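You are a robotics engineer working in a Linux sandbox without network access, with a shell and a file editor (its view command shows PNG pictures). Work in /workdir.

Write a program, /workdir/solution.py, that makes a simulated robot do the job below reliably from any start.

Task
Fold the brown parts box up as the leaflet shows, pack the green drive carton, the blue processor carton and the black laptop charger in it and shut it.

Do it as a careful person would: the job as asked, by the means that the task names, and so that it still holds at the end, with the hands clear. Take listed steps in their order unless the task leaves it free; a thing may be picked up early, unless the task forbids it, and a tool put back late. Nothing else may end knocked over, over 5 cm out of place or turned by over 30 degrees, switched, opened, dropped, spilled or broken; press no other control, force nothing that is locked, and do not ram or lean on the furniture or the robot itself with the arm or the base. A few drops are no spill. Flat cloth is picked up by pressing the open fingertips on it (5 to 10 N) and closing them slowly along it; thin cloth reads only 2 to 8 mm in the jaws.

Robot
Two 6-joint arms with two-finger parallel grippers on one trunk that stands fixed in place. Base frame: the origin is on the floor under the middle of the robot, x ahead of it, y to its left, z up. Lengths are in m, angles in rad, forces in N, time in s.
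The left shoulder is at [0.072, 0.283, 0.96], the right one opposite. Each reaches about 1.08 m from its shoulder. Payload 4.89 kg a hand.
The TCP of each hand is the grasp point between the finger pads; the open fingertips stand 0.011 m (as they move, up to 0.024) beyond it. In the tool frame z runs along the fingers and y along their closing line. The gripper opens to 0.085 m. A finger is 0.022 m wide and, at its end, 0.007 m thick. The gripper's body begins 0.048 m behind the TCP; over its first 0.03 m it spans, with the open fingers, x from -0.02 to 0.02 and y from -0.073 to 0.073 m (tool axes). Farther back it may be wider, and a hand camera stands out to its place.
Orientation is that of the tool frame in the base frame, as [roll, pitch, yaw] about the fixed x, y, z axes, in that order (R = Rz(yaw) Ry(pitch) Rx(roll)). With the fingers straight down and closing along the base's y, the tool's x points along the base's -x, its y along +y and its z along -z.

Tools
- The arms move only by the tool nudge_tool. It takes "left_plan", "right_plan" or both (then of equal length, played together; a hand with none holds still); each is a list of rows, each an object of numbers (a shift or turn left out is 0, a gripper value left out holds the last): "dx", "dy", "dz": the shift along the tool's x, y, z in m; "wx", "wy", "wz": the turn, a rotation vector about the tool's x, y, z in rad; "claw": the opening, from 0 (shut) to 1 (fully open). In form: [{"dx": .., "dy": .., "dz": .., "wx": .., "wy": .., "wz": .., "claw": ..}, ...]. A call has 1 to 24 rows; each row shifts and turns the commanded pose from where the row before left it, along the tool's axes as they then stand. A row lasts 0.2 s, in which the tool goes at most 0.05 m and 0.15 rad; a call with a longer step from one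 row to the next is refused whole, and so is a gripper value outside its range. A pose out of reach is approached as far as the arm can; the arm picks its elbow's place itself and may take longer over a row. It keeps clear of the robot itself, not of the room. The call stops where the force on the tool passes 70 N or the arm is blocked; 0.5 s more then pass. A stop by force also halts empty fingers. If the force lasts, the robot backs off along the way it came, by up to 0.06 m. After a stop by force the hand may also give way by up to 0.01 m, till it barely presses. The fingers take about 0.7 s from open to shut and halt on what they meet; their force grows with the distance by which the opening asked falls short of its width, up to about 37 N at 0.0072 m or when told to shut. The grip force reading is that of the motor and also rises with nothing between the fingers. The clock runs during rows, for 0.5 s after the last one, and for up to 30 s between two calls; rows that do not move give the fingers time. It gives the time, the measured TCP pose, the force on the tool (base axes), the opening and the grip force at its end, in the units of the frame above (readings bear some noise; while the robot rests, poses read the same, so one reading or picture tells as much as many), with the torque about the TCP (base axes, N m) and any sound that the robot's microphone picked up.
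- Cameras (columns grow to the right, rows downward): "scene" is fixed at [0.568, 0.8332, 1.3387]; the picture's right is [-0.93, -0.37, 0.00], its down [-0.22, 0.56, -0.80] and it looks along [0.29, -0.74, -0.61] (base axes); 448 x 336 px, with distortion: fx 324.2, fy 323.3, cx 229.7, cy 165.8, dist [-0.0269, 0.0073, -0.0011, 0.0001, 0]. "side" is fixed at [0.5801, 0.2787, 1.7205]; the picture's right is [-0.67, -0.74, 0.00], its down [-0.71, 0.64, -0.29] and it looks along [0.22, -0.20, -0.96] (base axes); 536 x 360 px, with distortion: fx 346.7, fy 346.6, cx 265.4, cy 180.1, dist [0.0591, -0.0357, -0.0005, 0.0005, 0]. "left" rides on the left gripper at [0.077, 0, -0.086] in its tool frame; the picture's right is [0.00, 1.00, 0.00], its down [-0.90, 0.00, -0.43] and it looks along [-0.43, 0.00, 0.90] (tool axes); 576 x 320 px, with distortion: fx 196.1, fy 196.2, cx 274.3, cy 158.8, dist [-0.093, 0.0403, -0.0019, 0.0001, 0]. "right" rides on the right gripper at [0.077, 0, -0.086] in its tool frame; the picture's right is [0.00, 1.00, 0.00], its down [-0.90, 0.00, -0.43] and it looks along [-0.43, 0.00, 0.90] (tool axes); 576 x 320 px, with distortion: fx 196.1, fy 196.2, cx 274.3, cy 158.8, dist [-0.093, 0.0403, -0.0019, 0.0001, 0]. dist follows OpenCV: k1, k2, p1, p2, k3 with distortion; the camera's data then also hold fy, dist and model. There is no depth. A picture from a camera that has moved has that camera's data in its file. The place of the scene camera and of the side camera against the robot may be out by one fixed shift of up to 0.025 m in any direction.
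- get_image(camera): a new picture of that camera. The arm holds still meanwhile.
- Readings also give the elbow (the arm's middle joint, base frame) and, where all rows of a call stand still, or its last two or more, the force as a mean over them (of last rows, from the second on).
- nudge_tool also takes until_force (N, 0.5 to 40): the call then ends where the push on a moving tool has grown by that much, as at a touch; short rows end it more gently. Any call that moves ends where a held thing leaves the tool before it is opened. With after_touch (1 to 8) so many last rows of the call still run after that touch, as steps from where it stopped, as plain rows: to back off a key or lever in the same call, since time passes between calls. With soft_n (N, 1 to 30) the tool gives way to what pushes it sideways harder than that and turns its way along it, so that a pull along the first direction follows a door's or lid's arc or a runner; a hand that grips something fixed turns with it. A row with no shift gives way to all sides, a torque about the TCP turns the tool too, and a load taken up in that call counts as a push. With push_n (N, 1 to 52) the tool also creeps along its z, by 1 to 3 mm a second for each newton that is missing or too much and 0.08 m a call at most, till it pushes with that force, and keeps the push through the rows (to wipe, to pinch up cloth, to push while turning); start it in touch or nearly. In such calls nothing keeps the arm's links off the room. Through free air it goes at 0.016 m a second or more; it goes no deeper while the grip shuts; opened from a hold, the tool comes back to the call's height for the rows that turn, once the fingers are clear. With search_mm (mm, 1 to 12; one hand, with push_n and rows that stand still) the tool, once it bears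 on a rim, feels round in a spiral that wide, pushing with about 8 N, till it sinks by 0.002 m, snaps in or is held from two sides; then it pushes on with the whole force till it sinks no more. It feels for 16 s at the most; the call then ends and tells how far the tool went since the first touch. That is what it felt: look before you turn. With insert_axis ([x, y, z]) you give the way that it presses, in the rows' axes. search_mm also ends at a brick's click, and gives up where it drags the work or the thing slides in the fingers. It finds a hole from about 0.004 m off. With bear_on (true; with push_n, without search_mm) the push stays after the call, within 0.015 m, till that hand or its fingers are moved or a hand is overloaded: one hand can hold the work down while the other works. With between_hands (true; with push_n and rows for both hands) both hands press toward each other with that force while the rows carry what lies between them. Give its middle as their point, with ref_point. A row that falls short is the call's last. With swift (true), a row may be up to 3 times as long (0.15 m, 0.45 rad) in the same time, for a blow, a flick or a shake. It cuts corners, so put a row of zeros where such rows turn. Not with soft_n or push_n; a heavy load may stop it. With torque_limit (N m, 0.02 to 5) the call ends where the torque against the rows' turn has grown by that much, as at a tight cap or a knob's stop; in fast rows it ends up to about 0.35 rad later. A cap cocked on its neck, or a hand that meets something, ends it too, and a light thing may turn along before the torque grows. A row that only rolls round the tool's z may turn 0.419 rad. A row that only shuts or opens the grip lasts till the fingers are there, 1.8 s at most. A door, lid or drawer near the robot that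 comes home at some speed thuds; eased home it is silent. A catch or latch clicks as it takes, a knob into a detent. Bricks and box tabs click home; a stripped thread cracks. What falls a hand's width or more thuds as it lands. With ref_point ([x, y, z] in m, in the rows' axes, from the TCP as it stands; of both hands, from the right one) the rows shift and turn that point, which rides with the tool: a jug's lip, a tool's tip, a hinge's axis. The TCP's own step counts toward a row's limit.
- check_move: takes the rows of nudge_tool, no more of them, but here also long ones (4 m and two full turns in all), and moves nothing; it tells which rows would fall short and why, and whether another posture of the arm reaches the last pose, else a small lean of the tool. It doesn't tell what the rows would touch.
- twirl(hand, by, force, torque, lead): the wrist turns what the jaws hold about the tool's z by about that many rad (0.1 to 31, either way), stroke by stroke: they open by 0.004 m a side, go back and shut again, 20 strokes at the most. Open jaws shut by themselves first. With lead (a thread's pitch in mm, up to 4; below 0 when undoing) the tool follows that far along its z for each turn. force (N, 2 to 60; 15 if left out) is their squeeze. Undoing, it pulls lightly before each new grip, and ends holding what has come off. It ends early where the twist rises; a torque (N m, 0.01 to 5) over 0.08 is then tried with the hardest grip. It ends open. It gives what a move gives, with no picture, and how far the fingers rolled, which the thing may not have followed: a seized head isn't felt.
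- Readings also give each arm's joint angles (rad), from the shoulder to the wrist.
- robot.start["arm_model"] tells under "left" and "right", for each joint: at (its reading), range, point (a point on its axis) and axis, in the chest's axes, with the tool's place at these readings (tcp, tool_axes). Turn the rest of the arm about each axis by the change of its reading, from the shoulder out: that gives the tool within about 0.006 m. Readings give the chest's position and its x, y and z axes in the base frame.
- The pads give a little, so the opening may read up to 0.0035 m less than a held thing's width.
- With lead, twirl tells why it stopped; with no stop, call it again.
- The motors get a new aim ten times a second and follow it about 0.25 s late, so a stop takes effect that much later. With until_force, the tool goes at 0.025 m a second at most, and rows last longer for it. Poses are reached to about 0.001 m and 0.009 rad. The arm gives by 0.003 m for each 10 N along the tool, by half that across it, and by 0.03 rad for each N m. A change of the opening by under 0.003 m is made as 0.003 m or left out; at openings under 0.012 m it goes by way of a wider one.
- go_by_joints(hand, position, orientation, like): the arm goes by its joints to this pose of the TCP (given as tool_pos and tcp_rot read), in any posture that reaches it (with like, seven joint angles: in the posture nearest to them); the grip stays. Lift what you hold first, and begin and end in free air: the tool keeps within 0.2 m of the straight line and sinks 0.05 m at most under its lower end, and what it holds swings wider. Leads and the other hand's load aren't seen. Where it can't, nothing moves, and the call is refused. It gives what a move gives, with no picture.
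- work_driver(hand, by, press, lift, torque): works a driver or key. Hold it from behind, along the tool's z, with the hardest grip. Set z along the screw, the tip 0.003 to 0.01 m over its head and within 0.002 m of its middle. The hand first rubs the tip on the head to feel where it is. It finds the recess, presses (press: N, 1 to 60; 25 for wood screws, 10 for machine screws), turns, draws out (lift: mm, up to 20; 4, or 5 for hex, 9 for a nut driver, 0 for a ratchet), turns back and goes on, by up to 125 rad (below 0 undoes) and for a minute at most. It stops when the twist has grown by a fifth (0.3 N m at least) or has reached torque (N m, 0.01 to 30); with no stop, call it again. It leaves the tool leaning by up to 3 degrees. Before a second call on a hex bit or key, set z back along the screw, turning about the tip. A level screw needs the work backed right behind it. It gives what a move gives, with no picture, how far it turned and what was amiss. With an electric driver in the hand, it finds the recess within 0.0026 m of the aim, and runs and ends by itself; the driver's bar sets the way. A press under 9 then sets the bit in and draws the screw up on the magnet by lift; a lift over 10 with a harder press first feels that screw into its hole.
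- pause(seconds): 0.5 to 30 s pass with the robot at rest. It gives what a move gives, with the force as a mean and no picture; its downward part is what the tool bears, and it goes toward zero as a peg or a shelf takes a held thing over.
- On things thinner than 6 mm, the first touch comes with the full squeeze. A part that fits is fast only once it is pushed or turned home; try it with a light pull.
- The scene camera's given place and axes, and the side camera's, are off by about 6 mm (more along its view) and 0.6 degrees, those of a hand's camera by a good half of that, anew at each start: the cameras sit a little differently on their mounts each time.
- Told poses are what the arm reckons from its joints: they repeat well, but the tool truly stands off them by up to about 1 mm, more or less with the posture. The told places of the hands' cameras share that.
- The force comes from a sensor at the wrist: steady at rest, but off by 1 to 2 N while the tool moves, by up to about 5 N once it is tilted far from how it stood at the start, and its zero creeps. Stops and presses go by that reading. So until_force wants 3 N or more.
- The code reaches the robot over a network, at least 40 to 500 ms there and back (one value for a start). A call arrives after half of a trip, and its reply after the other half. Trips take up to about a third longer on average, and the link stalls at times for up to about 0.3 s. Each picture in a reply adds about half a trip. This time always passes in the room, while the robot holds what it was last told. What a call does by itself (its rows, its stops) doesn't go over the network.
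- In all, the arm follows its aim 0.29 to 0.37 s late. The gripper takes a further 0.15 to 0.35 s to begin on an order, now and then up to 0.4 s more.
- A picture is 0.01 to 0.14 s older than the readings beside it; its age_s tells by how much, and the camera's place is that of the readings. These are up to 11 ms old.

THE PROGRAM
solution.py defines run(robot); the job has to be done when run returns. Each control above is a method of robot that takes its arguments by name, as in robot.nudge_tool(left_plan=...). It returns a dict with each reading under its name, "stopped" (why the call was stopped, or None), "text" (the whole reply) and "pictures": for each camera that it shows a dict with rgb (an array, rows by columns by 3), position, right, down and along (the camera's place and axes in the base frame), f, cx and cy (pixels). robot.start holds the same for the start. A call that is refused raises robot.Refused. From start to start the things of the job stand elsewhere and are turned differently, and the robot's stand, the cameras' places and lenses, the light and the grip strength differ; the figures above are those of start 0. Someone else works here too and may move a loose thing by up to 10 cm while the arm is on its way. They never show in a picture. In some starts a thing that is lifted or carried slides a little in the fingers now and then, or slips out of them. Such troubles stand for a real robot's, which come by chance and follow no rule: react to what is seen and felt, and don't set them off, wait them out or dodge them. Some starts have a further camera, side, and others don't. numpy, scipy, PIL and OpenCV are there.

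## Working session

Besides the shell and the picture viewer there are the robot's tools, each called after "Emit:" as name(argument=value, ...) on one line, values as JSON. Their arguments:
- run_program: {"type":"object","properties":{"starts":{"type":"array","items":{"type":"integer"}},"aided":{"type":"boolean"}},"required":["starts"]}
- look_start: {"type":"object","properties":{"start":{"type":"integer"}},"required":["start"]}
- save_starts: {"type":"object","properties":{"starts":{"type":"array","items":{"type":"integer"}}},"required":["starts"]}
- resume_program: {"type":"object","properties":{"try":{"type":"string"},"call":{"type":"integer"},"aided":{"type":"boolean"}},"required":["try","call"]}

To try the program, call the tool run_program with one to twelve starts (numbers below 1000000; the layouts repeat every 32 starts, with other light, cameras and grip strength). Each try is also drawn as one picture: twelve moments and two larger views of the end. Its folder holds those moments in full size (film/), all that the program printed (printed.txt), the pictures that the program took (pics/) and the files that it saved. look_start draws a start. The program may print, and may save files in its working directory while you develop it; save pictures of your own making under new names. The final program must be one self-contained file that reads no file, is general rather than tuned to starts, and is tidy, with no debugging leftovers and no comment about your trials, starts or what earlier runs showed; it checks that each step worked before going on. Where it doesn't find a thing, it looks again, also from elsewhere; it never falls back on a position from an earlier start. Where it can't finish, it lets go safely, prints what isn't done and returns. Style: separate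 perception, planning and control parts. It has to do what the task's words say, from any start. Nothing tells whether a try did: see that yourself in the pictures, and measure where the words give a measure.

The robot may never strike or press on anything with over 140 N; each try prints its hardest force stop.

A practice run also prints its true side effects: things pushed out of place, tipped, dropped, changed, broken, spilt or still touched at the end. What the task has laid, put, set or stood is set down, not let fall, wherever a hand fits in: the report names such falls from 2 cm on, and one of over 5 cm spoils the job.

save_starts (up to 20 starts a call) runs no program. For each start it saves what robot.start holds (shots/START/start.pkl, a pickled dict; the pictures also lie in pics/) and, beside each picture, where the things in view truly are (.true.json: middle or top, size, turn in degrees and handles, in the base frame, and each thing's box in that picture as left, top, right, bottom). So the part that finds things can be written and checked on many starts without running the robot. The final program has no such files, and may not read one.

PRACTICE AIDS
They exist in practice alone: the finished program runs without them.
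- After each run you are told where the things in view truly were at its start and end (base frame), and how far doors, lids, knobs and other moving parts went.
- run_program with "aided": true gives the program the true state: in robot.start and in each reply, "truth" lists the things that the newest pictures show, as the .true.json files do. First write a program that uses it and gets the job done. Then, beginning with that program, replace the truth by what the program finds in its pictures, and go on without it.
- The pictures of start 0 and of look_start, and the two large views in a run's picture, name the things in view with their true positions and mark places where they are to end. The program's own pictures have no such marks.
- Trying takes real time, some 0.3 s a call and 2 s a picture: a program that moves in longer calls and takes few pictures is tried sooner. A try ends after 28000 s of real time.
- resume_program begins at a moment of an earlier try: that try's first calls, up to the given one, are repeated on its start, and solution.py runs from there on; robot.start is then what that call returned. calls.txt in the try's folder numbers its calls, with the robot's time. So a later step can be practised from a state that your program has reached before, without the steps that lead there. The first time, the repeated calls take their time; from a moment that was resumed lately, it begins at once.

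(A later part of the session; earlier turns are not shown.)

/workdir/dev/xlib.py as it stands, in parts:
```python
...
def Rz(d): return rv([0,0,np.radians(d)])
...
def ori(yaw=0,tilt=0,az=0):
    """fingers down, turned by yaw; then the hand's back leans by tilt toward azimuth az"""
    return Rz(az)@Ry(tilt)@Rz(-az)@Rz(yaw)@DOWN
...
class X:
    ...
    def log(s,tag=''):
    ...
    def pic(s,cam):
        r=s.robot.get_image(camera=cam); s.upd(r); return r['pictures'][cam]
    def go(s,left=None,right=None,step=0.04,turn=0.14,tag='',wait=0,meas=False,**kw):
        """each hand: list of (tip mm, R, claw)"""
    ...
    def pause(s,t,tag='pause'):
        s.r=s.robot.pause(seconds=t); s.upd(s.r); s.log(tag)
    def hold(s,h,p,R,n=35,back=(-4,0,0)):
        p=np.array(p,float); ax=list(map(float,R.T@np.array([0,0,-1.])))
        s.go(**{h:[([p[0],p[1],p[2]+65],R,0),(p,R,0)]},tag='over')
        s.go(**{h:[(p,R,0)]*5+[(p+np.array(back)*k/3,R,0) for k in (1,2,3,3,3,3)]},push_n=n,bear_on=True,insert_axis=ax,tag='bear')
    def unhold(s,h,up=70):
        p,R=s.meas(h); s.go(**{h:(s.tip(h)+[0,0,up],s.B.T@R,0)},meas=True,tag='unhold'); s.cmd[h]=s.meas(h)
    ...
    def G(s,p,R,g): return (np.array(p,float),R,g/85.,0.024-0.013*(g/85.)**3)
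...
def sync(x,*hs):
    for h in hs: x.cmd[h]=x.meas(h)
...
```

```bash
cd /workdir; cat dev/e.py; echo ------; cat dev/show.py; echo -----; cat dev/rect.py; echo ----; cat dev/last; echo; tail -60 runs/020_start9/solution.py
```

```text
def run(robot):
    x=X(robot,91); x.c=np.array([0.640,0.161,0.74]); x.B=Rz(2); x.pic('scene'); x.log()
    x.unhold('left',110)
    pinch_front(x)
    raise_back(x)
    V=ori(0)
    x.go(right=[x.G([0,-73,22],V,35)]*5+[x.G([0,-73,120],V,35)],tag='open'); sync(x,'right')
    x.pic('scene'); x.log(); x.rebox()
    x.go(left=([-120,280,150],V,0))
    RR=ori(0,30,-90)
    x.go(right=([0,150,110],RR,0))
    x.go(right=[([0,160,40],RR,0)]); x.go(right=[([0,160,7],RR,0)],step=0.006,tag='flatten')
    p=np.array([0,160,7.]); ax=list(map(float,RR.T@-Z))
    x.go(right=[(p,RR,0)]*5+[(p+np.array([-4,0,0])*k/3,RR,0) for k in (1,2,3,3,3,3)],push_n=35,bear_on=True,insert_axis=ax,tag='bear')
    x.pic('scene')
    fold2(x,'left',[-87,230,0],[-1,0,0],42,V,146,deep=True,r=33)
    fold2(x,'left',[87,230,0],[1,0,0],42,V,146,r=33)
    x.unhold('right',25)
    x.go(left=([0,345,110],ori(-90),0))
    x.hold('right',[0,185,7],RR)
    fold2(x,'left',[0,270.5,0],[0,1,0],42,ori(-90),168,r=33)
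    x.unhold('right',120); x.pic('scene'); x.log()
------
import sys,cv2,glob,numpy as np
d=sorted(glob.glob('/workdir/runs/%s*'%(sys.argv[1] if sys.argv[1]!='-' else '')))[-1]
sc=float(sys.argv[2]); cols=int(sys.argv[3])
fs=[f for a in sys.argv[4:] for f in sorted(glob.glob(d+'/pics/'+a+'*.png'))] or [f for f in sorted(glob.glob(d+'/pics/*.png')) if '/000_' not in f]
W,H=int(576*sc),int(340*sc); ims=[]
for f in fs:
    im=cv2.imread(f); k=min(W/im.shape[1],H/im.shape[0]); im=cv2.resize(im,None,fx=k,fy=k,interpolation=cv2.INTER_CUBIC)
    c=np.zeros((H,W,3),np.uint8); c[:min(H,im.shape[0]),:min(W,im.shape[1])]=im[:H,:W]; cv2.putText(c,f.split('/')[-1][:-4],(4,16),0,.55,(0,0,255),2); ims.append(c)
while len(ims)%cols: ims.append(np.zeros((H,W,3),np.uint8))
cv2.imwrite('/workdir/tmp/a.png',np.vstack([np.hstack(ims[i:i+cols]) for i in range(0,len(ims),cols)]))
-----
import json,cv2,numpy as np,sys
def load(p):
    c=json.load(open(p+'.json')); c['rgb']=cv2.imread(p+'.png')[:,:,::-1].copy()
    for k in ('position','right','down','along','dist'): c[k]=np.array(c[k],float)
    return c
def project(c,P):
    d=P-c['position']; z=d@c['along']; x=d@c['right']/z; y=d@c['down']/z
    k1,k2,p1,p2,k3=c['dist']; r2=x*x+y*y; f=1+r2*(k1+r2*(k2+r2*k3))
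    return np.stack([c['f']*(x*f+2*p1*x*y+p2*(r2+2*x*x))+c['cx'],c['fy']*(y*f+p1*(r2+2*y*y)+2*p2*x*y)+c['cy']],-1)
def rect(c,cx,cy,yaw,z=0.743,xr=(-160,160),yr=(-200,330),s=3):
    X,Y=np.meshgrid(np.arange(xr[0]*s,xr[1]*s)/s/1000,np.arange(yr[0]*s,yr[1]*s)/s/1000,indexing='ij')
    co,si=np.cos(yaw),np.sin(yaw)
    P=np.stack([cx+co*X-si*Y,cy+si*X+co*Y,0*X+z],-1)
    uv=project(c,P).astype(np.float32)
    return cv2.remap(c['rgb'],uv[...,0],uv[...,1],cv2.INTER_CUBIC)
if __name__=='__main__':
    out=[]
    for n in ('009','011'):
        im=rect(load('runs/003_start0/pics/%s_left'%n),.796,.176,np.radians(10.7))[:,:,::-1].copy()
        for x in range(-160,160,20): cv2.line(im,(0,(x+160)*3),(12,(x+160)*3),(0,0,255)); cv2.putText(im,str(x),(14,(x+160)*3+4),0,.4,(0,0,255))
        for y in range(-200,330,20): cv2.line(im,((y+200)*3,0),((y+200)*3,12),(0,0,255)); cv2.putText(im,str(y),((y+200)*3-12,24),0,.4,(0,0,255))
        out.append(im)
    cv2.imwrite('tmp/a.png',np.vstack(out))
----
#!/bin/bash
cd /workdir; d=$(ls -d runs/* | tail -1); echo $d; cat $d/log.txt; tail -5 $d/printed.txt 2>/dev/null

def raise_front(x,h='right'):
    H=Ry(-90)@ori(-90)
    def P(fw,wt,iw,g,xx=-74,s=32):
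        p=np.array([xx,-76.5,1.5])+51*d2(fw)+7*d2(fw+wt)+s*d2(fw+wt+iw)
        return (p,Rx(-(fw+wt+iw))@H,g/85.,0.023)
    x.go(right=[([-70,-166,130],ori(0),0.3),([-90,-166,130],Ry(-45)@ori(-45),0.3),([-125,-166,70],H,0.3),P(0,0,0,25,-120)],tag='horiz'); sync(x,h)
    x.go(right=[P(0,0,0,25,-120),P(0,0,0,25)],step=0.01,tag='in')
    x.go(right=[P(0,0,0,5)],wait=4,tag='close')
    x.go(right=[P(a,4,4,5) for a in np.linspace(0,90,14)[1:]],tag='raise')
    x.go(right=[P(90,a,4,5) for a in np.linspace(4,40,6)[1:]],tag='roll')
    x.pause(5)
    x.go(right=[P(90-40*a,40-22*a,4,5) for a in np.linspace(0,1,8)[1:]],tag='ease')
    x.go(right=[P(50,18,4,24)]*4+[P(50,18,4,24,-135)],tag='out',step=0.015)
    x.go(right=[([-135,-150,150],Ry(-60)@ori(0),0),([0,-175,150],ori(0),0)],tag='vert'); sync(x,h)
def roll_over(x):
    V=ori(0)
    def E(p): return x.G(np.array(p)-[0,8,0],V,0)
    x.go(right=[E([0,-165,110]),E([0,-160,72])],step=0.02,tag='down')
    x.go(right=[E([0,-135,76]),E([0,-115,84]),E([0,-95,89]),E([0,-75,90])],step=0.008,tag='push')
    top=np.array([0,-77,52.5])
    for a0,a1 in ((105,140),(140,165),(165,185)):
        x.go(right=[E(top+38*d2(a)+1.5*d2(a-90)) for a in np.linspace(a0,a1,5)],step=0.01,tag='roll')
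    for y,z in ((-38,44),(-40,36)):
        x.go(right=E([0,y,z]),step=0.004,tag='down')
    x.pause(5)
    x.go(right=[E(p) for p in ([0,-38,54],[0,-50,75],[0,-80,95],[0,-90,120])],step=0.012,tag='rel')
def pliers(x):
    def P(dl,r=32,extra=0,dy=0,dz=0):
        a=np.radians(dl); A_=np.array([-78,52.5-r]); B_=np.array([-69.5+r*np.cos(a)+1.5*np.sin(a),52.5-r*np.sin(a)+1.5*np.cos(a)])
        v=B_-A_; t=np.degrees(np.arctan2(v[1],v[0])); m=(A_+B_)/2
        return x.G([0,m[0]+dy,m[1]+dz],ori(0,t,-90),np.linalg.norm(v)+extra)
    x.go(right=[P(-25,extra=18,dy=-75,dz=55)],wait=3,tag='ready')
    x.go(right=[P(-25,extra=18,dy=-45,dz=8),P(-25,extra=18,dy=-25,dz=3)],step=0.01,tag='near')
    x.go(right=[P(-25,extra=18,dy=-4,dz=8)],step=0.006,tag='up')
    x.go(right=[P(-25,extra=e,dy=-4*e/18,dz=8*e/18) for e in (12,6,0)],wait=2,tag='bite'); x.pic('right')
    for a0,a1 in ((-25,0),(0,25),(25,50),(50,70),(70,90)):
        x.go(right=[P(a) for a in np.linspace(a0,a1,6)[1:]],wait=1,tag='pl')
    x.go(right=P(90,extra=-6),wait=4,tag='squeeze')
def run(robot):
    x=X(robot); x.setbox(); x.B=Rz(4.5); x.log()
    drag(x,(0.635,0.16))
    RL=ori(0,0,0); RR=ori(0,30,-90)
    x.go(left=([100,60,120],RL,0),right=([0,-80,120],RR,0))
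    x.pic('scene'); x.log(); x.rebox()
    x.hold('right',[0,-50,7],RR)
    fold2(x,'left',[-91.5,35,0],[-1,0,0],51,RL,148,deep=True)
    fold2(x,'left',[91.5,35,0],[1,0,0],51,RL,148)
    for sx in (1,-1): ear2(x,'left',sx,1,ori(-90))
    x.unhold('right',100)
    x.go(left=([0,55,90],ori(0,30,90),0),right=([0,-130,90],ori(90,10,-90),0))
    x.pic('scene'); x.rebox()
    x.hold('left',[-10,35,7],ori(0,30,90))
    for sx in (1,-1): ear2(x,'right',sx,-1,ori(90,10,-110),gf=15)
    raise_front(x); x.pic('scene')
    roll_over(x)
    pliers(x)
    V=ori(0)
    x.go(right=[x.G([0,-73,20],V,30)]*5,tag='open')
    x.go(right=[x.G([0,-73,120],V,30)],step=0.015,tag='up')
    x.pic('right'); x.log()
```

```bash
cd /workdir; cat runs/020_start9/log.txt | cut -c1-200 | tail -120; tail -25 runs/022_start9/solution.py; cat runs/022_start9/log.txt | cut -c1-200
```

```text
#0 L[-28.5 230.3 239.4][0.0 0.0 -0.1]g85.2 R[-159.3 -456.9 258.4][0.1 0.2 0.2]g85.2 Lbe=0 Rbe=0 bw=-0 lid=0 flap=0 Lw=0 Rw=0 box0 0 1 5 0 
#1 L[0.2 200.3 89.8][-0.1 0.3 -0.3] R[0.3 -29.4 90.2][-0.4 1.4 0.1] Ls=0 Rs=0 Lfe=-0 fw=-0 wt=-0 iw=-0 
#2 L[0.4 200.6 10.3][0.3 0.3 -0.2] R[1.2 -30.0 10.1][0.0 1.4 0.2] Rfe=-0 
press#3 L[0.1 200.3 2.8][-1.8 -0.3 10.3] R[1.3 -30.1 3.9][-3.0 0.1 10.3] 
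drag#4 L[2.6 201.1 2.9][3.9 -0.5 9.5] R[3.4 -31.0 3.8][3.6 -2.1 10.6] box15 -1 1 1 0 
up#5 L[-0.3 200.5 89.9][0.4 0.1 -1.1] R[0.1 -29.7 89.8][-0.8 1.4 0.0] 
#6 L[99.7 60.6 120.9][0.0 0.1 0.0] R[-0.3 -79.9 119.4][-0.7 2.0 0.4] 
#7  
over#8 L[86.9 59.5 120.9][0.1 0.1 0.1] R[0.7 -50.0 6.9][0.0 1.6 0.7] box0 0 2 1 0 
bear#9 R[0.7 -49.7 3.4][1.7 -0.8 34.8] 
#10 L[-159.6 36.6 -10.0][0.1 -0.4 0.3] 
bite#11 L[-152.9 36.5 -12.6][-12.5 2.5 0.8] Ls=-2 
arc65#12 L[-123.7 36.1 31.7][-4.9 0.9 1.7] Ls=65 
top#13 L[-70.8 35.6 25.7][-8.3 -0.6 10.4] Ls=143 Lfe=-15 Lbe=-15 
more(145)#14 L[-68.8 35.5 23.2][-9.5 0.7 12.5] Ls=148 Lfe=-29 Lbe=-29 
held(149)#15 L[-67.3 36.0 21.1][-4.4 0.6 7.7] Ls=150 Lfe=-44 Lbe=-44 
rel#16 L[-129.9 36.2 84.9][-0.2 -0.4 -0.2] Ls=90 Lfe=-23 Lbe=-23 
#17 L[159.1 35.7 3.3][0.1 -0.8 0.3] 
pre#18 L[153.1 36.9 0.0][12.6 1.9 3.1] R[0.4 -49.5 3.4][-1.0 0.0 35.4] 
lift#19 L[142.9 37.9 29.6][12.4 4.1 3.3] Rs=36 
back#20 L[158.8 35.8 0.5][-0.0 -0.3 -0.1] Rs=12 
bite#21 L[150.9 35.9 -0.1][9.3 -0.7 1.0] box-2 0 1 1 0 
arc65#22 L[123.0 36.0 32.0][4.7 -0.4 1.5] Rs=66 
top#23 L[71.0 35.5 26.5][7.0 -0.0 9.9] Rs=141 Rfe=-11 Rbe=-11 
more(144)#24 L[69.1 35.6 24.2][7.2 0.5 12.2] Rs=145 Rfe=-24 Rbe=-24 
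held(148)#25 L[67.2 35.8 21.5][3.2 0.1 9.3] Rs=150 Rfe=-42 Rbe=-42 
rel#26 L[128.7 35.8 84.6][-0.3 -0.4 -0.6] Rs=89 Rfe=-21 Rbe=-21 
#27 L[152.4 121.9 77.6][-0.2 0.0 -0.2]g42.4 
#28 L[152.8 121.7 15.9][0.0 0.4 0.2]g42.4 
ear#29 L[87.9 52.1 16.2][-0.4 0.7 0.1]g42.4 Rs=87 Rbe=146 
pinch#30 L[88.9 52.2 17.0][-0.3 -0.6 -0.3]g12.0 Rs=85 Rbe=169 
rel#31 L[82.8 104.3 77.6][0.0 0.1 -0.3]g41.5 Rbe=89 
#32 L[-154.2 121.6 76.5][0.1 0.2 0.1]g41.5 
#33 L[-154.4 122.3 15.1][-0.4 -0.3 0.2]g41.5 
ear#34 L[-89.3 52.2 15.1][0.8 0.3 0.4]g42.0 Ls=88 Lbe=143 
pinch#35 L[-89.9 51.8 16.0][0.0 0.3 0.2]g12.4 Lbe=165 
rel#36 L[-84.6 103.7 76.3][-0.1 0.1 0.0]g42.0 Ls=86 Lbe=88 
unhold#37 R[-2.7 -48.0 85.7][-0.9 1.2 0.2] 
#38 L[-0.5 55.8 88.1][0.1 0.4 -1.7] R[-0.1 -129.6 89.8][-0.6 1.3 -0.3] 
over#40 L[-9.8 35.3 5.6][0.0 0.4 -1.2] R[1.9 -128.8 89.8][-1.2 1.1 -0.2] box0 0 2 1 0 
bear#41 L[-9.9 35.4 3.1][4.5 -1.2 34.3] 
#42 R[152.9 -121.6 78.6][-1.3 0.9 -0.4]g42.4 
#43 R[153.6 -121.3 17.2][-1.0 1.0 0.0]g42.4 Rfe=-19 
ear#44 R[88.5 -50.8 16.5][-0.9 0.9 0.4]g42.4 Rs=86 Rfe=142 
pinch#45 L[-10.3 35.6 3.0][1.7 0.1 34.8] R[90.2 -51.2 18.5][-0.8 1.0 0.0]g14.9 Rfe=165 
rel#46 R[84.0 -103.3 77.9][-0.9 0.8 -0.4]g41.5 Rfe=89 
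#47 R[-153.2 -120.4 77.9][-0.1 1.0 0.2]g41.5 
#48 R[-152.9 -120.1 16.4][-0.8 1.0 0.7]g41.5 
ear#49 R[-88.1 -50.2 15.7][0.0 0.4 0.3]g42.0 Lfe=145 
pinch#50 R[-88.8 -50.6 17.3][0.0 0.8 -0.5]g15.1 Ls=83 Lfe=162 
rel#51 R[-83.5 -102.1 78.1][-0.6 1.1 -0.2]g42.0 Lfe=86 
horiz#53 R[-119.2 -166.2 0.9][0.4 3.4 1.6]g25.2 
in#54 R[-73.1 -165.7 1.9][-0.2 3.6 1.0]g25.2 
close#55 R[-72.6 -165.6 1.7][0.2 3.6 1.4]g4.3 
raise#56 R[-72.8 -72.1 91.9][1.0 1.5 2.3]g4.8 Lfe=89 fw=88 wt=6 iw=4 
roll#57 R[-72.7 -50.5 82.2][-0.3 0.2 3.3]g4.8 Lfe=92 Rfe=95 fw=91 wt=28 iw=13 
pause#58  
ease#59 R[-72.8 -121.4 77.5][-0.0 4.0 0.5]g4.0 Lfe=86 Rfe=89 fw=52 wt=15 iw=3 
out#60 R[-133.9 -121.9 78.2][1.0 3.9 1.6]g24.0 fw=51 wt=13 iw=1 
vert#61 R[0.3 -175.1 150.1][-0.9 1.0 -0.3] 
down#63 R[-0.3 -167.7 72.0][0.0 0.6 0.0] 
push#64 R[-0.7 -82.6 90.0][-0.3 -0.3 -0.3] Lfe=89 fw=86 wt=16 iw=2 
roll#65 R[-0.4 -56.5 79.7][-0.9 -2.0 2.9] Lfe=93 Rfe=95 fw=91 wt=33 iw=11 
roll#66 R[-0.6 -46.9 66.3][-0.7 1.3 5.1] Ls=84 Lfe=96 wt=58 
roll#67 R[-0.4 -44.8 53.3][-1.1 1.6 5.7] Ls=88 Rs=88 fw=90 wt=82 
down#68 R[-0.5 -44.8 46.7][-1.3 0.6 5.3] Ls=90 Rs=90 Lfe=90 fw=90 wt=95 
down#69 R[-0.3 -45.6 41.1][-1.5 0.7 9.9] Rfe=93 wt=99 iw=21 
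pause#70 Rfe=90 iw=23 
rel#71 R[-0.1 -97.3 119.6][-1.0 0.6 -0.3] Lfe=88 Rfe=89 fw=52 wt=57 iw=10 
ready#72 R[-0.3 -126.6 92.8][-0.5 2.2 1.0]g78.0 
near#73 R[-0.4 -76.6 40.4][0.4 1.4 1.6]g78.0 fw=63 wt=70 iw=11 
up#74 R[-1.0 -55.4 45.2][-1.0 0.1 0.6]g78.5 fw=60 wt=57 iw=10 
bite#75 R[-0.1 -60.6 41.4][-4.3 -11.4 4.7]g66.5/14N wt=68 iw=12 
pl#77 L[-10.6 36.6 3.2][0.5 3.4 34.8] R[-0.1 -59.9 34.3][-0.3 -10.5 1.0]g60.0/16N wt=81 iw=15 box0 2 1 2 0 
pl#78 R[-0.1 -60.0 28.6][1.4 -3.9 0.3]g55.6/24N fw=62 wt=88 iw=18 
pl#79 R[-0.1 -60.5 23.8][0.7 5.1 0.2]g54.8/20N Lfe=89 fw=67 wt=79 iw=35 
pl#80 R[-0.7 -63.0 21.3][1.8 11.2 0.4]g49.6/24N fw=73 wt=32 iw=90 
pl#81 L[-11.0 35.7 3.2][0.5 -0.5 35.1] R[-0.7 -66.1 22.5][-0.3 16.0 3.9]g48.8/22N fw=74 wt=22 iw=101 
squeeze#82 box-1 0 1 1 0 
open#83 R[-0.8 -66.7 22.4][0.3 13.6 5.5]g48.8/22N 
up#84 L[-13.1 36.5 3.2][-6.4 3.5 34.6] R[-0.8 -72.4 115.5][-0.7 0.6 0.0]g30.0 Lfe=87 Rfe=88 fw=52 wt=38 iw=58 box-3 0 1 0 0 stopped in row 7 (right hand): the held thing left the tool; the commanded p
#85  stopped in row 7 (right hand): the held thing left the tool; the commanded pose is now the measured 
    def P(dl,r=33,extra=0,dy=0,dz=0):
        a=np.radians(dl); B_=np.array([-69.5+r*np.cos(a)+1.5*np.sin(a),52.5-r*np.sin(a)+1.5*np.cos(a)])
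        t=np.interp(dl,[-23,0,25,50,70,90],[38,28,18,9,3,0]); g=(B_[0]+78)/np.cos(np.radians(t))
        m=B_-g/2*np.array([np.cos(np.radians(t)),np.sin(np.radians(t))])
        return x.G([0,m[0]+dy,m[1]+dz],ori(0,t,-90),g+extra)
    x.go(right=[P(-23,dy=-70,dz=55)],wait=3,tag='ready')
    x.go(right=[P(-23,dy=-65,dz=0),P(-23,dy=-35,dz=3)],step=0.01,tag='near')
    x.go(right=[P(-23,dy=-15,dz=2)],step=0.006,tag='up')
    x.go(right=[P(-23)],step=0.006,tag='up'); x.pic('right')
    for a0,a1 in ((-23,0),(0,25),(25,50),(50,70),(70,90)):
        x.go(right=[P(a) for a in np.linspace(a0,a1,5)[1:]],wait=1,tag='pl')
    x.go(right=P(90,extra=-6),wait=4,tag='squeeze')
def run(robot):
    x=X(robot,80); x.c=np.array([0.639,0.16,0.74]); x.B=Rz(2); x.log()
    def Q(t,g,z=20,y=None):
        yc=-78+(min(g,22) if g>10 else 10)/2-(54-z)*np.tan(np.radians(max(0,-t)))/2 if y is None else y
        p=x.G([0,yc,z],ori(0,t,-90),max(g,10)); return (p[0],p[1],g/85,p[3])
    x.go(right=[Q(-12,28,y=-70)],turn=0.06,wait=2,tag='lean')
    x.go(right=[Q(-12,0,y=-72)],wait=4,tag='shut')
    for t in (-6,0,6,0,-6,0):
        x.go(right=[Q(t,0,y=-72)],turn=0.04,wait=1,tag='rock%d'%t)
    V=ori(0)
    x.go(right=[x.G([0,-73,20],V,30)]*5,tag='open')
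    x.go(right=[x.G([0,-73,120],V,30)],step=0.015,tag='up')
    x.pic('right'); x.log()
#80 L[-9.0 36.0 3.1][0.4 0.6 34.8] R[-4.1 -66.9 24.2][-1.3 0.9 5.6]g22.1/4N Ls=90 Rs=90 Lfe=90 Lbe=88 Rbe=89 fw=89 wt=98 iw=58 bw=0 lid=-0 Lw=0 box1 1 1 2 0 
lean#81 R[-0.9 -70.0 18.7][-3.4 2.3 3.7]g30.0/5N iw=62 
shut#82 R[-0.7 -75.2 21.0][-4.3 -9.8 9.5]g15.1/20N fw=90 wt=70 iw=110 
rock-6#83 R[-0.5 -73.4 20.0][-2.8 -3.7 6.1]g12.4/24N 
rock0#84 R[-0.6 -72.5 19.4][-2.5 0.6 6.4]g9.2/25N 
rock6#85 R[-0.5 -71.6 19.2][-2.0 4.9 3.4]g11.2/25N iw=109 
rock0#86 R[-0.5 -72.3 19.0][-2.3 -0.8 4.3]g9.2/24N wt=75 iw=105 
rock-6#87 R[-0.6 -73.2 18.7][-0.5 -4.5 4.6]g11.2/25N wt=80 iw=101 heard: click, click
rock0#88 R[-0.3 -72.5 18.3][-3.0 1.2 1.0]g9.6/25N 
open#89 R[-0.2 -72.8 16.9][-0.2 0.7 0.1]g30.4 fw=90 iw=99 
up#90 R[0.7 -73.4 116.8][-0.3 0.6 -0.1]g30.4 
#91  
```

```bash
cd /workdir; cat runs/023_start9/log.txt | cut -c1-220; ls runs/023_start9 runs/023_start9/pics; cat shots/0/pics/000_scene.true.json | head -80
```

```text
#92 L[-10.1 35.3 3.1][0.5 1.4 35.3] R[-0.2 -74.2 117.0][-0.4 0.6 0.0]g30.4 Ls=90 Rs=90 Lfe=90 Lbe=88 Rbe=89 fw=90 wt=80 iw=99 bw=0 lid=-0 Lw=0 box0 0 1 2 0 
unhold#93 L[-13.0 32.5 97.7][0.0 0.5 -1.2] 
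#94 R[-0.6 -72.7 108.8][-0.4 0.7 -0.2]g35.5 
#95 R[-0.4 -72.6 20.9][-0.4 0.7 -0.2]g35.2 
pinch#96 R[-0.2 -72.7 21.9][-0.3 0.7 -0.2]g9.6/25N 
horiz#97 L[-116.1 214.2 119.3][4.9 1.8 -0.2]g26.0 left hand out of reach, approached as far as the arm can: row 15 (row 15: the arm would meet the rob
in#98  left hand out of reach, approached as far as the arm can: row 1 (row 1: the arm would meet the robot
close#99 L[-116.8 213.9 119.2][4.7 2.3 -0.4]g6.0 
raise#100 L[-88.0 122.9 164.9][4.6 2.0 -0.2]g6.0 
raise#101 L[-108.4 19.2 145.8][5.0 2.4 0.2]g6.0 
lay#103 L[-116.3 213.3 120.0][5.2 1.7 0.2]g6.0 
pause#104  
ease#105 L[-104.8 193.3 137.3][4.9 1.7 -0.5]g6.0 
out#106 L[-124.1 194.3 151.9][5.0 2.4 -0.2]g30.0 left hand out of reach, approached as far as the arm can: row 6 (row 6: the arm would meet the robot
vert#107 L[12.7 140.1 189.7][-2.5 -0.5 0.1] Rw=0 
open#108 R[0.1 -73.2 119.6][-0.9 0.5 -0.6]g35.5 
#109  
#110 L[-120.4 279.2 149.8][-0.4 0.4 0.2] flap=0 
#111 R[-1.1 149.5 110.6][-1.1 1.4 -0.1] 
#112 R[-1.1 160.3 41.2][-1.2 1.5 0.5] 
flatten#113 R[-1.0 160.3 7.0][-0.8 1.8 0.5] 
bear#114 R[-0.8 160.5 3.5][0.4 -1.4 34.8] 
#116 L[-145.9 229.7 -10.2][-0.2 0.1 0.2] 
bite#117 L[-139.6 230.2 -12.7][-13.6 2.3 0.0] Lw=-2 
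arc65#118 L[-115.1 230.2 23.9][-5.5 0.7 3.1] R[0.1 160.6 3.3][2.8 -0.6 34.2] Lw=65 
top#119 L[-70.7 229.7 21.4][-2.3 -0.5 3.3] Lw=143 
held(146)#120  
rel#121 L[-124.6 230.3 79.2][-0.2 -0.1 -0.1] Lw=86 
#122 L[146.1 230.1 3.8][-0.2 0.2 0.4] 
pre#123 L[140.2 232.0 -0.2][14.9 4.0 1.6] R[-2.2 160.8 3.3][-3.0 -2.2 36.2] 
lift#124 L[131.5 232.1 25.6][12.4 4.5 3.7] Rw=37 
back#125 L[145.7 230.6 1.8][-0.3 0.2 0.3] Rw=13 
bite#126 L[138.2 230.6 1.1][11.7 -0.6 2.5] Rw=15 
arc65#127 L[115.2 230.6 27.5][5.1 -0.8 3.0] Rw=66 
top#128 L[70.7 230.2 21.5][1.8 -0.5 3.3] Rw=144 
held(146)#129 Rw=145 
rel#130 L[124.2 230.1 79.4][-0.1 0.1 0.0] Rw=87 
unhold#131 R[-4.9 160.9 6.6][-1.2 1.8 0.5] box-2 0 2 2 0 
#132 L[-0.4 345.5 110.6][0.1 -0.0 0.1] 
over#133 R[0.2 184.9 8.3][-0.9 1.8 -0.1] 
bear#134 R[0.4 185.0 3.5][1.4 -2.2 35.0] 
#135 L[-0.5 329.7 4.9][-0.1 0.2 0.3] 
pre#136 L[0.1 325.1 -0.3][-0.8 17.8 2.2] 
lift#137 L[-0.0 316.0 26.8][-0.3 15.1 6.4] flap=39 
back#138 L[-0.8 329.8 2.5][-0.3 0.1 0.4] flap=14 
bite#139 L[-0.2 323.6 1.4][-1.6 17.0 3.4] 
arc65#140 L[-0.4 298.5 26.7][-0.5 4.2 1.1] flap=69 
top#141 L[-0.2 248.9 9.2][-0.2 2.0 2.5] flap=168 
held(169)#142  
rel#143 L[-0.9 308.0 80.2][-0.3 0.2 -0.2] flap=102 
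unhold#144 R[-2.3 187.3 100.3][-1.4 2.4 0.0] 
#145  
runs/023_start9:
calls.txt
film
film.png
log.txt
pics
printed.txt
solution.py

runs/023_start9/pics:
121_right.json
121_right.png
122_scene.json
122_scene.png
133_scene.json
133_scene.png
141_scene.json
141_scene.png
147_scene.json
147_scene.png
182_scene.json
182_scene.png
{"time_s": 0.0, "things": [{"name": "brown parts box", "centre": [0.796, 0.176, 0.741], "size": [0.183, 0.153, 0.003], "yaw": 11.0, "tilt": 0, "foot_top_z": [0.74, 0.743], "box": [197, 165, 273, 210]}, {"name": "green drive carton", "centre": [0.782, -0.114, 0.749], "size": [0.1, 0.04, 0.018], "yaw": 107.0, "tilt": 0, "foot_top_z": [0.74, 0.758], "box": [264, 124, 278, 144]}, {"name": "brown parts box inside", "top": [0.796, 0.178, 0.743], "size": [0.156, 0.116], "yaw": 11.0}, {"name": "blue processor carton", "centre": [0.646, -0.115, 0.75], "size": [0.055, 0.055, 0.02], "yaw": 23.0, "tilt": 0, "foot_top_z": [0.74, 0.76], "box": [300, 134, 321, 148]}, {"name": "black laptop charger", "centre": [0.927, -0.143, 0.753], "size": [0.072, 0.044, 0.026], "yaw": -114.0, "tilt": 0, "foot_top_z": [0.74, 0.766], "box": [222, 112, 245, 129]}, {"name": "brown parts box left lid wing", "centre": [0.654, 0.355, 0.741], "handles": [[0.637, 0.364, 0.741]], "moves": "turns", "axis": [-0.19, 0.98, 0.0], "pivot": [0.674, 0.356, 0.741], "now": 0.0, "shut_open": [90.0, 0.0], "box": [257, 226, 279, 273]}, {"name": "brown parts box left back ear", "centre": [0.663, 0.254, 0.741], "handles": [[0.668, 0.278, 0.741]], "moves": "turns", "axis": [0.98, 0.19, 0.0], "pivot": [0.667, 0.226, 0.741], "now": 0.0, "shut_open": [90.0, 0.0], "box": [266, 209, 287, 229]}, {"name": "large fan rotor", "centre": [0.91, -0.38, 0.961], "moves": "turns", "axis": [0.0, 0.0, 1.0], "pivot": [0.91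, -0.38, 0.957], "now": 0.0, "shut_open": [0.0, 360.0], "box": [247, 37, 273, 44]}, {"name": "large case fan", "centre": [0.91, -0.38, 0.96], "size": [0.12, 0.12, 0.025], "yaw": -90.0, "tilt": 0, "foot_top_z": [0.948, 0.973], "box": [241, 34, 274, 54]}, {"name": "brown parts box lid", "centre": [0.759, 0.372, 0.741], "moves": "turns", "axis": [0.98, 0.19, 0.0], "pivot": [0.773, 0.301, 0.741], "now": 0.0, "shut_open": [90.0, 0.0], "box": [174, 214, 263, 276]}, {"name": "brown parts box left side", "centre": [0.681, 0.154, 0.741], "moves": "turns", "axis": [-0.19, 0.98, 0.0], "pivot": [0.707, 0.159, 0.741], "now": 0.0, "shut_open": [90.0, 0.0], "box": [268, 173, 290, 213]}, {"name": "brown parts box back wall", "centre": [0.777, 0.277, 0.741], "moves": "turns", "axis": [0.98, 0.19, 0.0], "pivot": [0.782, 0.251, 0.741], "now": -0.0, "shut_open": [90.0, 0.0], "box": [191, 200, 267, 225]}, {"name": "brown parts box lid flap", "centre": [0.742, 0.463, 0.741], "handles": [[0.739, 0.476, 0.741]], "moves": "turns", "axis": [0.98, 0.19, 0.0], "pivot": [0.746, 0.442, 0.741], "now": 0.0, "shut_open": [90.0, 0.0], "box": [176, 262, 253, 293]}, {"name": "dirty fan", "centre": [0.66, 0.56, 0.752], "size": [0.06, 0.06, 0.025], "yaw": -90.0, "tilt": 0, "foot_top_z": [0.74, 0.765], "box": [210, 309, 254, 339]}, {"name": "brown parts box left front ear", "centre": [0.701, 0.053, 0.741], "handles": [[0.715, 0.033, 0.741]], "moves": "turns", "axis": [-0.98, -0.19, 0.0], "pivot": [0.695, 0.082, 0.741], "now": -0.0, "shut_open": [90.0, 0.0], "box": [273, 162, 289, 175]}, {"name": "small fan rotor", "centre": [0.91, -0.52, 0.961], "moves": "turns", "axis": [0.0, 0.0, 1.0], "pivot": [0.91, -0.52, 0.957], "now": 0.0, "shut_open": [0.0, 360.0], "box": [264, 29, 274, 33]}]}
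```

View /workdir/start0/pics/000_scene.png

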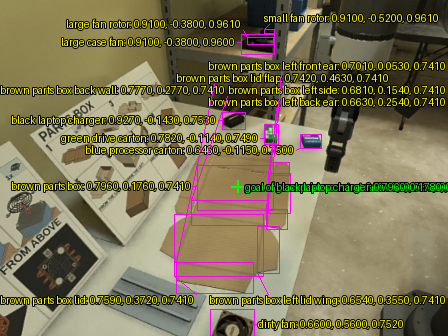

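```bash
cd /workdir; python3 dev/show.py 023 1.6 2 182 121 141 147
```

```text
(no output)
```

View /workdir/tmp/a.png

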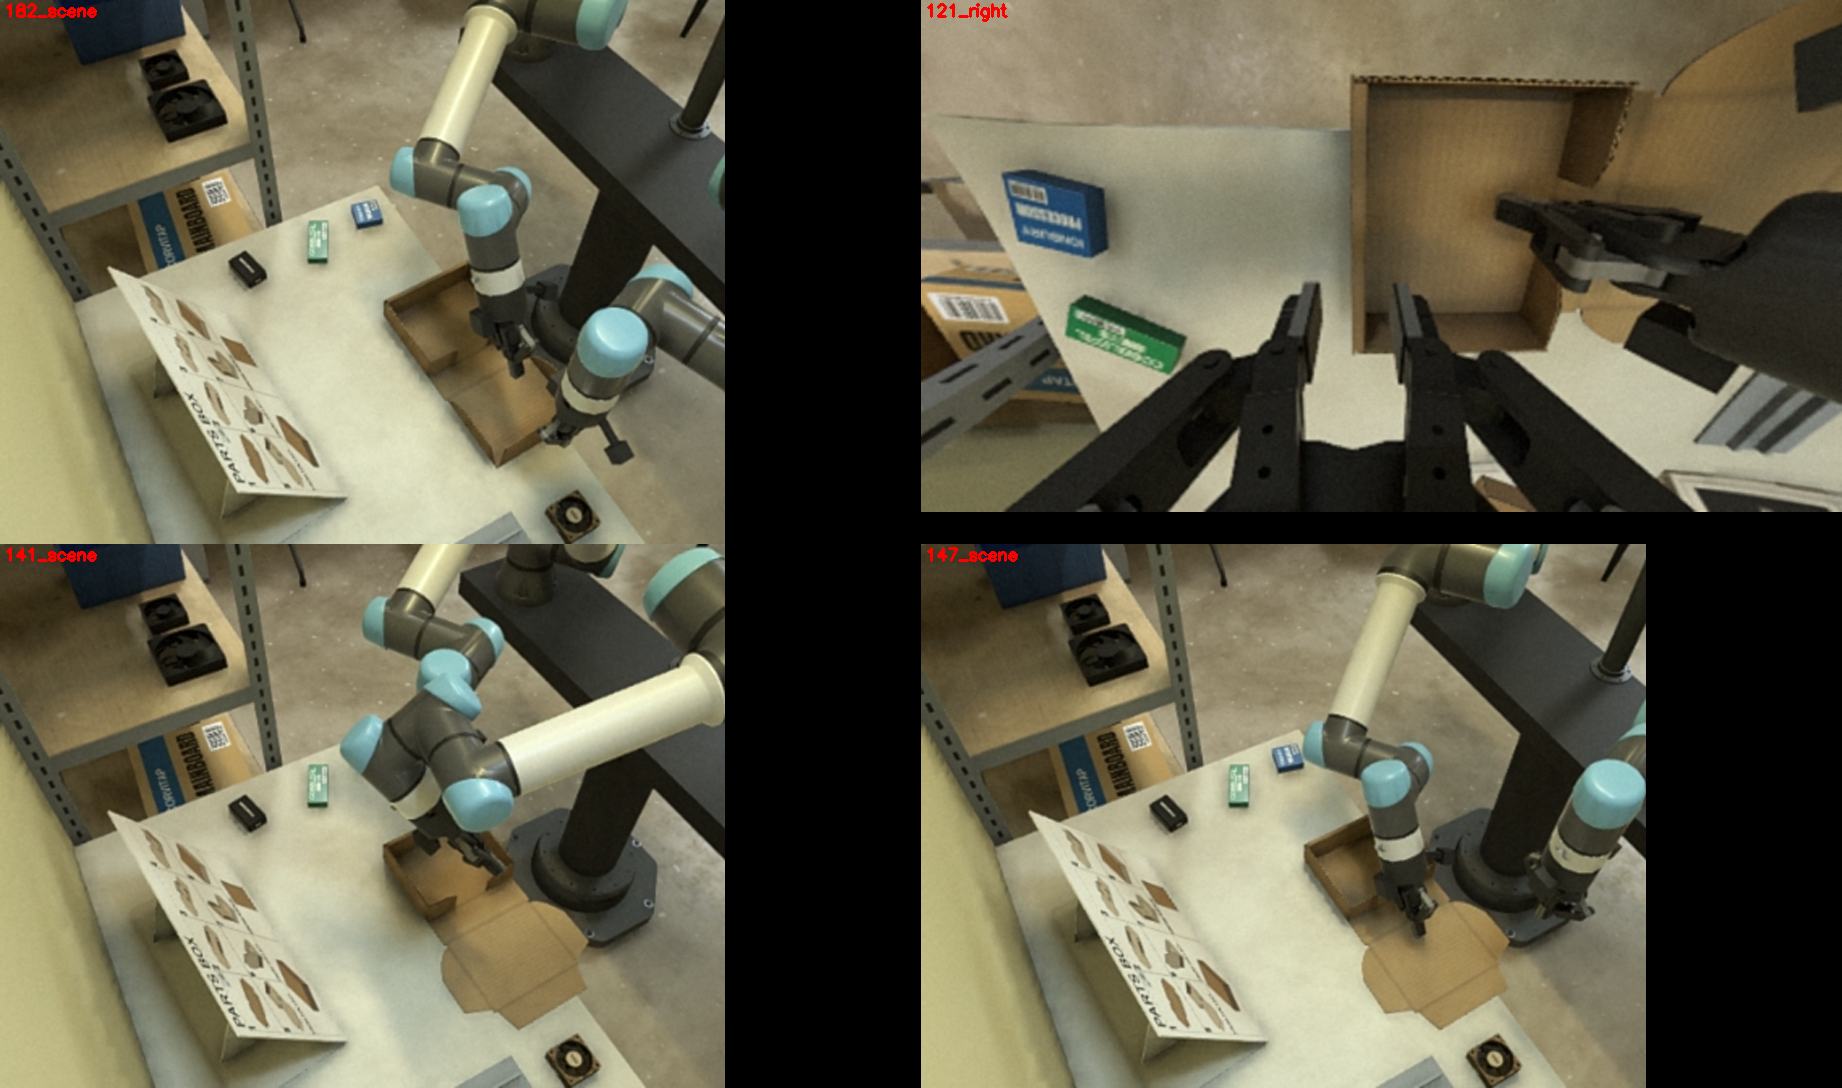

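```bash
cd /workdir; cat > dev/e.py <<'EOF'
def u2(a): a=np.radians(a); return np.array([0,np.cos(a),np.sin(a)])
def lidpt(b,l,r): return np.array([0,76.5,1.5])+51*u2(b)+r*u2(b+l)-1.5*u2(b+l+90)
def fing(pt,lean,depth=0,xx=0):
    "finger whose -y side touches pt, depth mm above its tip"
    ax=u2(90-lean); n=u2(-lean)
    return (pt+11*n-depth*ax+[xx,0,0],ori(-90,lean,90),0)
def run(robot):
    x=X(robot,145); x.c=np.array([0.638,0.161,0.74]); x.B=Rz(2); x.pic('scene'); x.log()
    RH=ori(90,22,-90)
    x.go(right=([0,0,120],RH,0)); sync(x,'right')
    x.hold('right',[0,-5,8],RH)
    x.go(left=[([0,292,80],ori(-90),0),([0,290,4],ori(-90),0)])
    x.go(left=[([0,290,-1],ori(-90),0),([0,283,-1.2],ori(-90),0),([0,279,-2],ori(-90),0)],step=0.003,tag='pre')
    def arc(a,pre,depth): return fing(np.array([0,127.5,1.5])+(144.5-pre)*u2(a),0,depth)
    x.go(left=[arc(a,4,3) for a in np.linspace(0,32,7)[1:]],tag='lift')
    x.go(left=[([0,285,70],ori(-90),0),([0,292,50],ori(-90),0),([0,292,6],ori(-90),0)],tag='back')
    x.go(left=fing(lidpt(0,9,142),0,18),step=0.004,tag='bite')
    for seg in ([(0,15,141,5,18),(3,20,141,12,18),(10,22,141,20,18),(20,22,142,28,18)],[(30,22,142,30,16),(42,22,142,30,12),(52,24,135,30,0)],[(58,24,110,30,0),(62,24,80,30,0),(68,22,50,30,0)],[(76,20,25,28,0),(84,20,15,24,0)],[(92,20,12,20,0)]):
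        x.go(left=[fing(lidpt(b,l,r),le,d) for b,l,r,le,d in seg],step=0.012,tag='sweep')
    x.pic('scene'); x.pause(10)
    x.go(left=[fing(lidpt(b,l,r),le,d) for b,l,r,le,d in ((70,15,20,30,0),(55,15,40,40,0))]+[([0,200,70],ori(-90,40,90),0),([0,260,130],ori(-90,10,90),0)],step=0.012,tag='rel')
    x.unhold('right',120); x.pic('scene'); x.log()
EOF
cat dev/xlib.py dev/e.py > solution.py
```

```text
(no output)
```

Emit:
resume_program(try="023_start9", call=145, aided=true)

```text
start 9: the program ran to its end; ended at 442 s after 19 calls; force stops 0; side effects: none; picture: runs/024_start9/film.png
truly, at the start (base frame, m): brown parts box middle [0.754, 0.135, 0.741], turned 5.0 degrees; green drive carton middle [0.766, -0.129, 0.749], turned -117.0 degrees; brown parts box inside top [0.754, 0.137, 0.743], turned 5.0 degrees; blue processor carton middle [0.646, -0.146, 0.75], turned -104.0 degrees; black laptop charger middle [0.919, -0.127, 0.753], turned 103.0 degrees; brown parts box lid middle [0.739, 0.334, 0.741], turned to 0.0 degrees (shut 90.0, open 0.0); brown parts box lid flap middle [0.731, 0.426, 0.741], turned to 0.0 degrees (shut 90.0, open 0.0); brown parts box left lid wing middle [0.632, 0.329, 0.741], turned to 0.0 degrees (shut 90.0, open 0.0); large fan rotor middle [0.91, -0.38, 0.961], turned to 0.0 degrees (shut 0.0, open 360.0); large case fan middle [0.91, -0.38, 0.96], turned -90.0 degrees; brown parts box back wall middle [0.746, 0.237, 0.741], turned to -0.0 degrees (shut 90.0, open 0.0); brown parts box right lid wing middle [0.844, 0.346, 0.741], turned to 0.0 degrees (shut 90.0, open 0.0); brown parts box left back ear middle [0.63, 0.228, 0.741], turned to 0.0 degrees (shut 90.0, open 0.0); dirty fan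 middle [0.66, 0.56, 0.752], turned -90.0 degrees; brown parts box right back ear middle [0.863, 0.246, 0.741], turned to 0.0 degrees (shut 90.0, open 0.0); small fan rotor middle [0.91, -0.52, 0.961], turned to 0.0 degrees (shut 0.0, open 360.0)
truly, at the end (base frame, m): brown parts box middle [0.638, 0.161, 0.741], turned 2.0 degrees; green drive carton middle [0.766, -0.129, 0.749], turned -117.0 degrees; brown parts box inside top [0.638, 0.163, 0.743], turned 2.0 degrees; blue processor carton middle [0.646, -0.146, 0.75], turned -104.0 degrees; black laptop charger middle [0.919, -0.127, 0.753], turned 103.0 degrees; brown parts box lid flap middle [0.632, 0.33, 0.906], turned to 101.6 degrees (shut 90.0, open 0.0); brown parts box wall top middle [0.641, 0.087, 0.793], turned to 80.2 degrees (shut 90.0, open 0.0); brown parts box inner wall middle [0.641, 0.091, 0.769], turned to 98.8 degrees (shut 90.0, open 0.0); brown parts box front wall middle [0.641, 0.084, 0.767], turned to 89.5 degrees (shut 90.0, open 0.0); brown parts box lid middle [0.632, 0.312, 0.838], turned to 12.6 degrees (shut 90.0, open 0.0); brown parts box left front ear middle [0.579, 0.085, 0.767], turned to 89.6 degrees (shut 90.0, open 0.0); brown parts box left side middle [0.547, 0.158, 0.767], turned to 90.1 degrees (shut 90.0, open 0.0); brown parts box right side middle [0.729, 0.164, 0.767], turned to 90.1 degrees (shut 90.0, open 0.0); brown parts box left back ear middle [0.572, 0.233, 0.767], turned to 88.0 degrees (shut 90.0, open 0.0); brown parts box right back ear middle [0.698, 0.237, 0.767], turned to 89.4 degrees (shut 90.0, open 0.0); brown parts box back wall middle [0.635, 0.256, 0.76], turned to 45.1 degrees (shut 90.0, open 0.0)
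truly, parts that move: brown parts box lid turns from 90 (shut) to 0 (open) degrees: 0 at the start, 0 to 31.6 on the way, 12.6 at the end; brown parts box lid flap turns from 90 (shut) to 0 (open) degrees: 0 at the start, 0 to 168.7 on the way, 101.6 at the end; brown parts box left lid wing turns from 90 (shut) to 0 (open) degrees: 0 at the start, -2.3 to 144.1 on the way, 86 at the end; large fan rotor turns from 0 (shut) to 360 (open) degrees: 0 at the start, 0 to 0 on the way, 0 at the end; brown parts box back wall turns from 90 (shut) to 0 (open) degrees: -0 at the start, -0.1 to 90.5 on the way, 45.1 at the end; brown parts box right lid wing turns from 90 (shut) to 0 (open) degrees: 0 at the start, 0 to 145.1 on the way, 86.6 at the end; brown parts box left back ear turns from 90 (shut) to 0 (open) degrees: 0 at the start, 0 to 90.1 on the way, 88 at the end; brown parts box right back ear turns from 90 (shut) to 0 (open) degrees: 0 at the start, 0 to 90.1 on the way, 89.4 at the end
```

```bash
cd /workdir; dev/last; python3 dev/show.py - 1.4 3 | head
```

```text
runs/024_start9
#146 L[1.5 308.1 79.6][-0.1 -0.4 0.3] R[-0.3 187.5 100.8][-1.5 2.3 -0.2] Ls=90 Rs=90 Lbe=88 Rbe=89 bw=-0 lid=0 flap=102 Lw=86 Rw=87 box0 0 2 2 0 
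#147 R[0.8 -0.5 120.0][-0.8 1.7 -0.1] Lfe=90 fw=90 wt=80 iw=99 
over#148 R[0.7 -5.1 8.4][-0.7 2.0 0.0] 
bear#149 R[0.2 -5.3 6.4][-0.7 -0.7 35.2] 
#150 L[0.2 289.2 4.6][-0.2 0.0 0.7] 
pre#151 L[-0.0 282.9 -0.1][-3.3 11.5 3.7] 
lift#152 L[0.2 261.1 74.9][-0.9 9.6 4.0] lid=32 flap=106 
back#153 L[0.5 292.3 6.2][-0.2 0.3 0.4] lid=6 flap=102 
bite#154 L[0.1 282.2 5.6][-1.0 10.2 1.5] 
sweep#155 L[-0.5 232.2 92.2][0.0 1.3 -2.1] bw=15 lid=29 
sweep#156 L[-1.4 151.8 167.2][-0.1 1.3 -1.7] bw=48 
sweep#157 L[-0.4 107.2 94.0][0.2 2.7 0.0] bw=66 lid=26 
sweep#158 L[0.1 90.0 63.0][-0.1 2.1 0.7] Lbe=89 bw=84 lid=20 
sweep#159 L[-0.8 82.8 61.9][-0.2 5.1 2.3] bw=90 lid=21 
pause#161  
rel#162 L[-0.3 260.4 130.7][-0.6 0.0 -0.4] Lbe=88 bw=45 lid=13 
unhold#163 R[-1.9 -4.3 107.6][-0.7 1.8 -0.3] 
#164  
```

```bash
cd /workdir; python3 - <<'EOF'
s=open('dev/e.py').read()
open('dev/xlib.py','a').write('\n'+s[:s.index('def run')]+'''
def pack(x,name,w,closing,goal,zt,short=1.5):
    t=x.T[name]; p=x.B.T@(np.array(t['centre'])-x.c)*1000; p[2]=zt
    a=t['yaw']-np.degrees(np.arctan2(x.B[1,0],x.B[0,0]))+closing
    a=(a-20+90)%180-90+20
    R=ori(a); V=ori(90); go=min(85,w+22)
    x.go(right=[x.G(p+[0,0,110],R,go)],wait=2); sync(x,'right'); x.pic('right')
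    x.go(right=[x.G(p+[0,0,30],R,go)])
    q=x.G(p,R,w); x.go(right=(q[0],q[1],go/85,q[3]),step=0.008,tag='down')
    x.go(right=(q[0],q[1],(w-short)/85,q[3]),wait=5,tag='grip')
    def H(p,R,g=w-short): q=x.G(p,R,w); return (q[0],q[1],g/85,q[3])
    x.go(right=[H(p+[0,0,20],R),H(p+[0,0,95],R)],step=0.02,tag='lift'); x.pause(1)
    g=np.array([goal[0],goal[1],zt+3.])
    x.go(right=[H(g+[0,0,92],V)],tag='carry',wait=2); x.pic('right')
    x.go(right=[H(g+[0,0,15],V)],step=0.02,tag='lower')
    x.go(right=[H(g+[0,0,0],V)],step=0.004,tag='set')
    x.go(right=[H(g+[0,0,1],V,w+7)]*5,tag='open')
    x.go(right=[H(g+[0,0,100],V,w+7)],step=0.02,tag='up'); x.pic('right')
    t=x.T[name]
    with open('log.txt','a') as o: print(name,x.B.T@(np.array(t['centre'])-x.c)*1000,t['yaw'],t['tilt'],file=o)
''')
open('dev/e.py','w').write('''
def run(robot):
    x=X(robot,164); x.c=np.array([0.638,0.161,0.74]); x.B=Rz(2); x.pic('scene'); x.log()
    x.go(left=([-20,330,170],ori(-90,10,90),0))
    pack(x,'green drive carton',40,0,(-44,2),4)
    pack(x,'blue processor carton',55,0,(35,28),5)
    pack(x,'black laptop charger',72,90,(28,-27),7,short=4)
    RH=ori(90,30,-90)
    x.go(right=([0,-83,130],RH,0)); sync(x,'right')
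    x.hold('right',[0,-83,54],RH,n=20,back=(0,0,0))
    x.go(left=[([0,290,175],ori(-90,30,90),0),fing(lidpt(45,13,142)+[0,20,0],30,14)])
    for seg in ([(45,13,142,30,14),(55,20,142,30,10)],[(65,22,130,30,0),(75,26,105,28,0)],[(85,34,90,25,0),(90,45,90,20,0)],[(90,55,100,18,0)],[(90,62,106,16,0)],[(90,69,112,15,0)],[(90,75,118,15,0)],[(90,81,122,15,0)],[(90,86,124,15,0)],[(90,90,125,15,0)]):
        x.go(left=[fing(lidpt(b,l,r),le,d) for b,l,r,le,d in seg],step=0.008,tag='sweep')
    x.pic('scene'); x.pause(5)
    x.unhold('left',100); x.unhold('right',100); x.pause(10); x.pic('scene'); x.pic('right'); x.log()
''')
EOF
cat dev/xlib.py dev/e.py > solution.py
```

```text
(no output)
```

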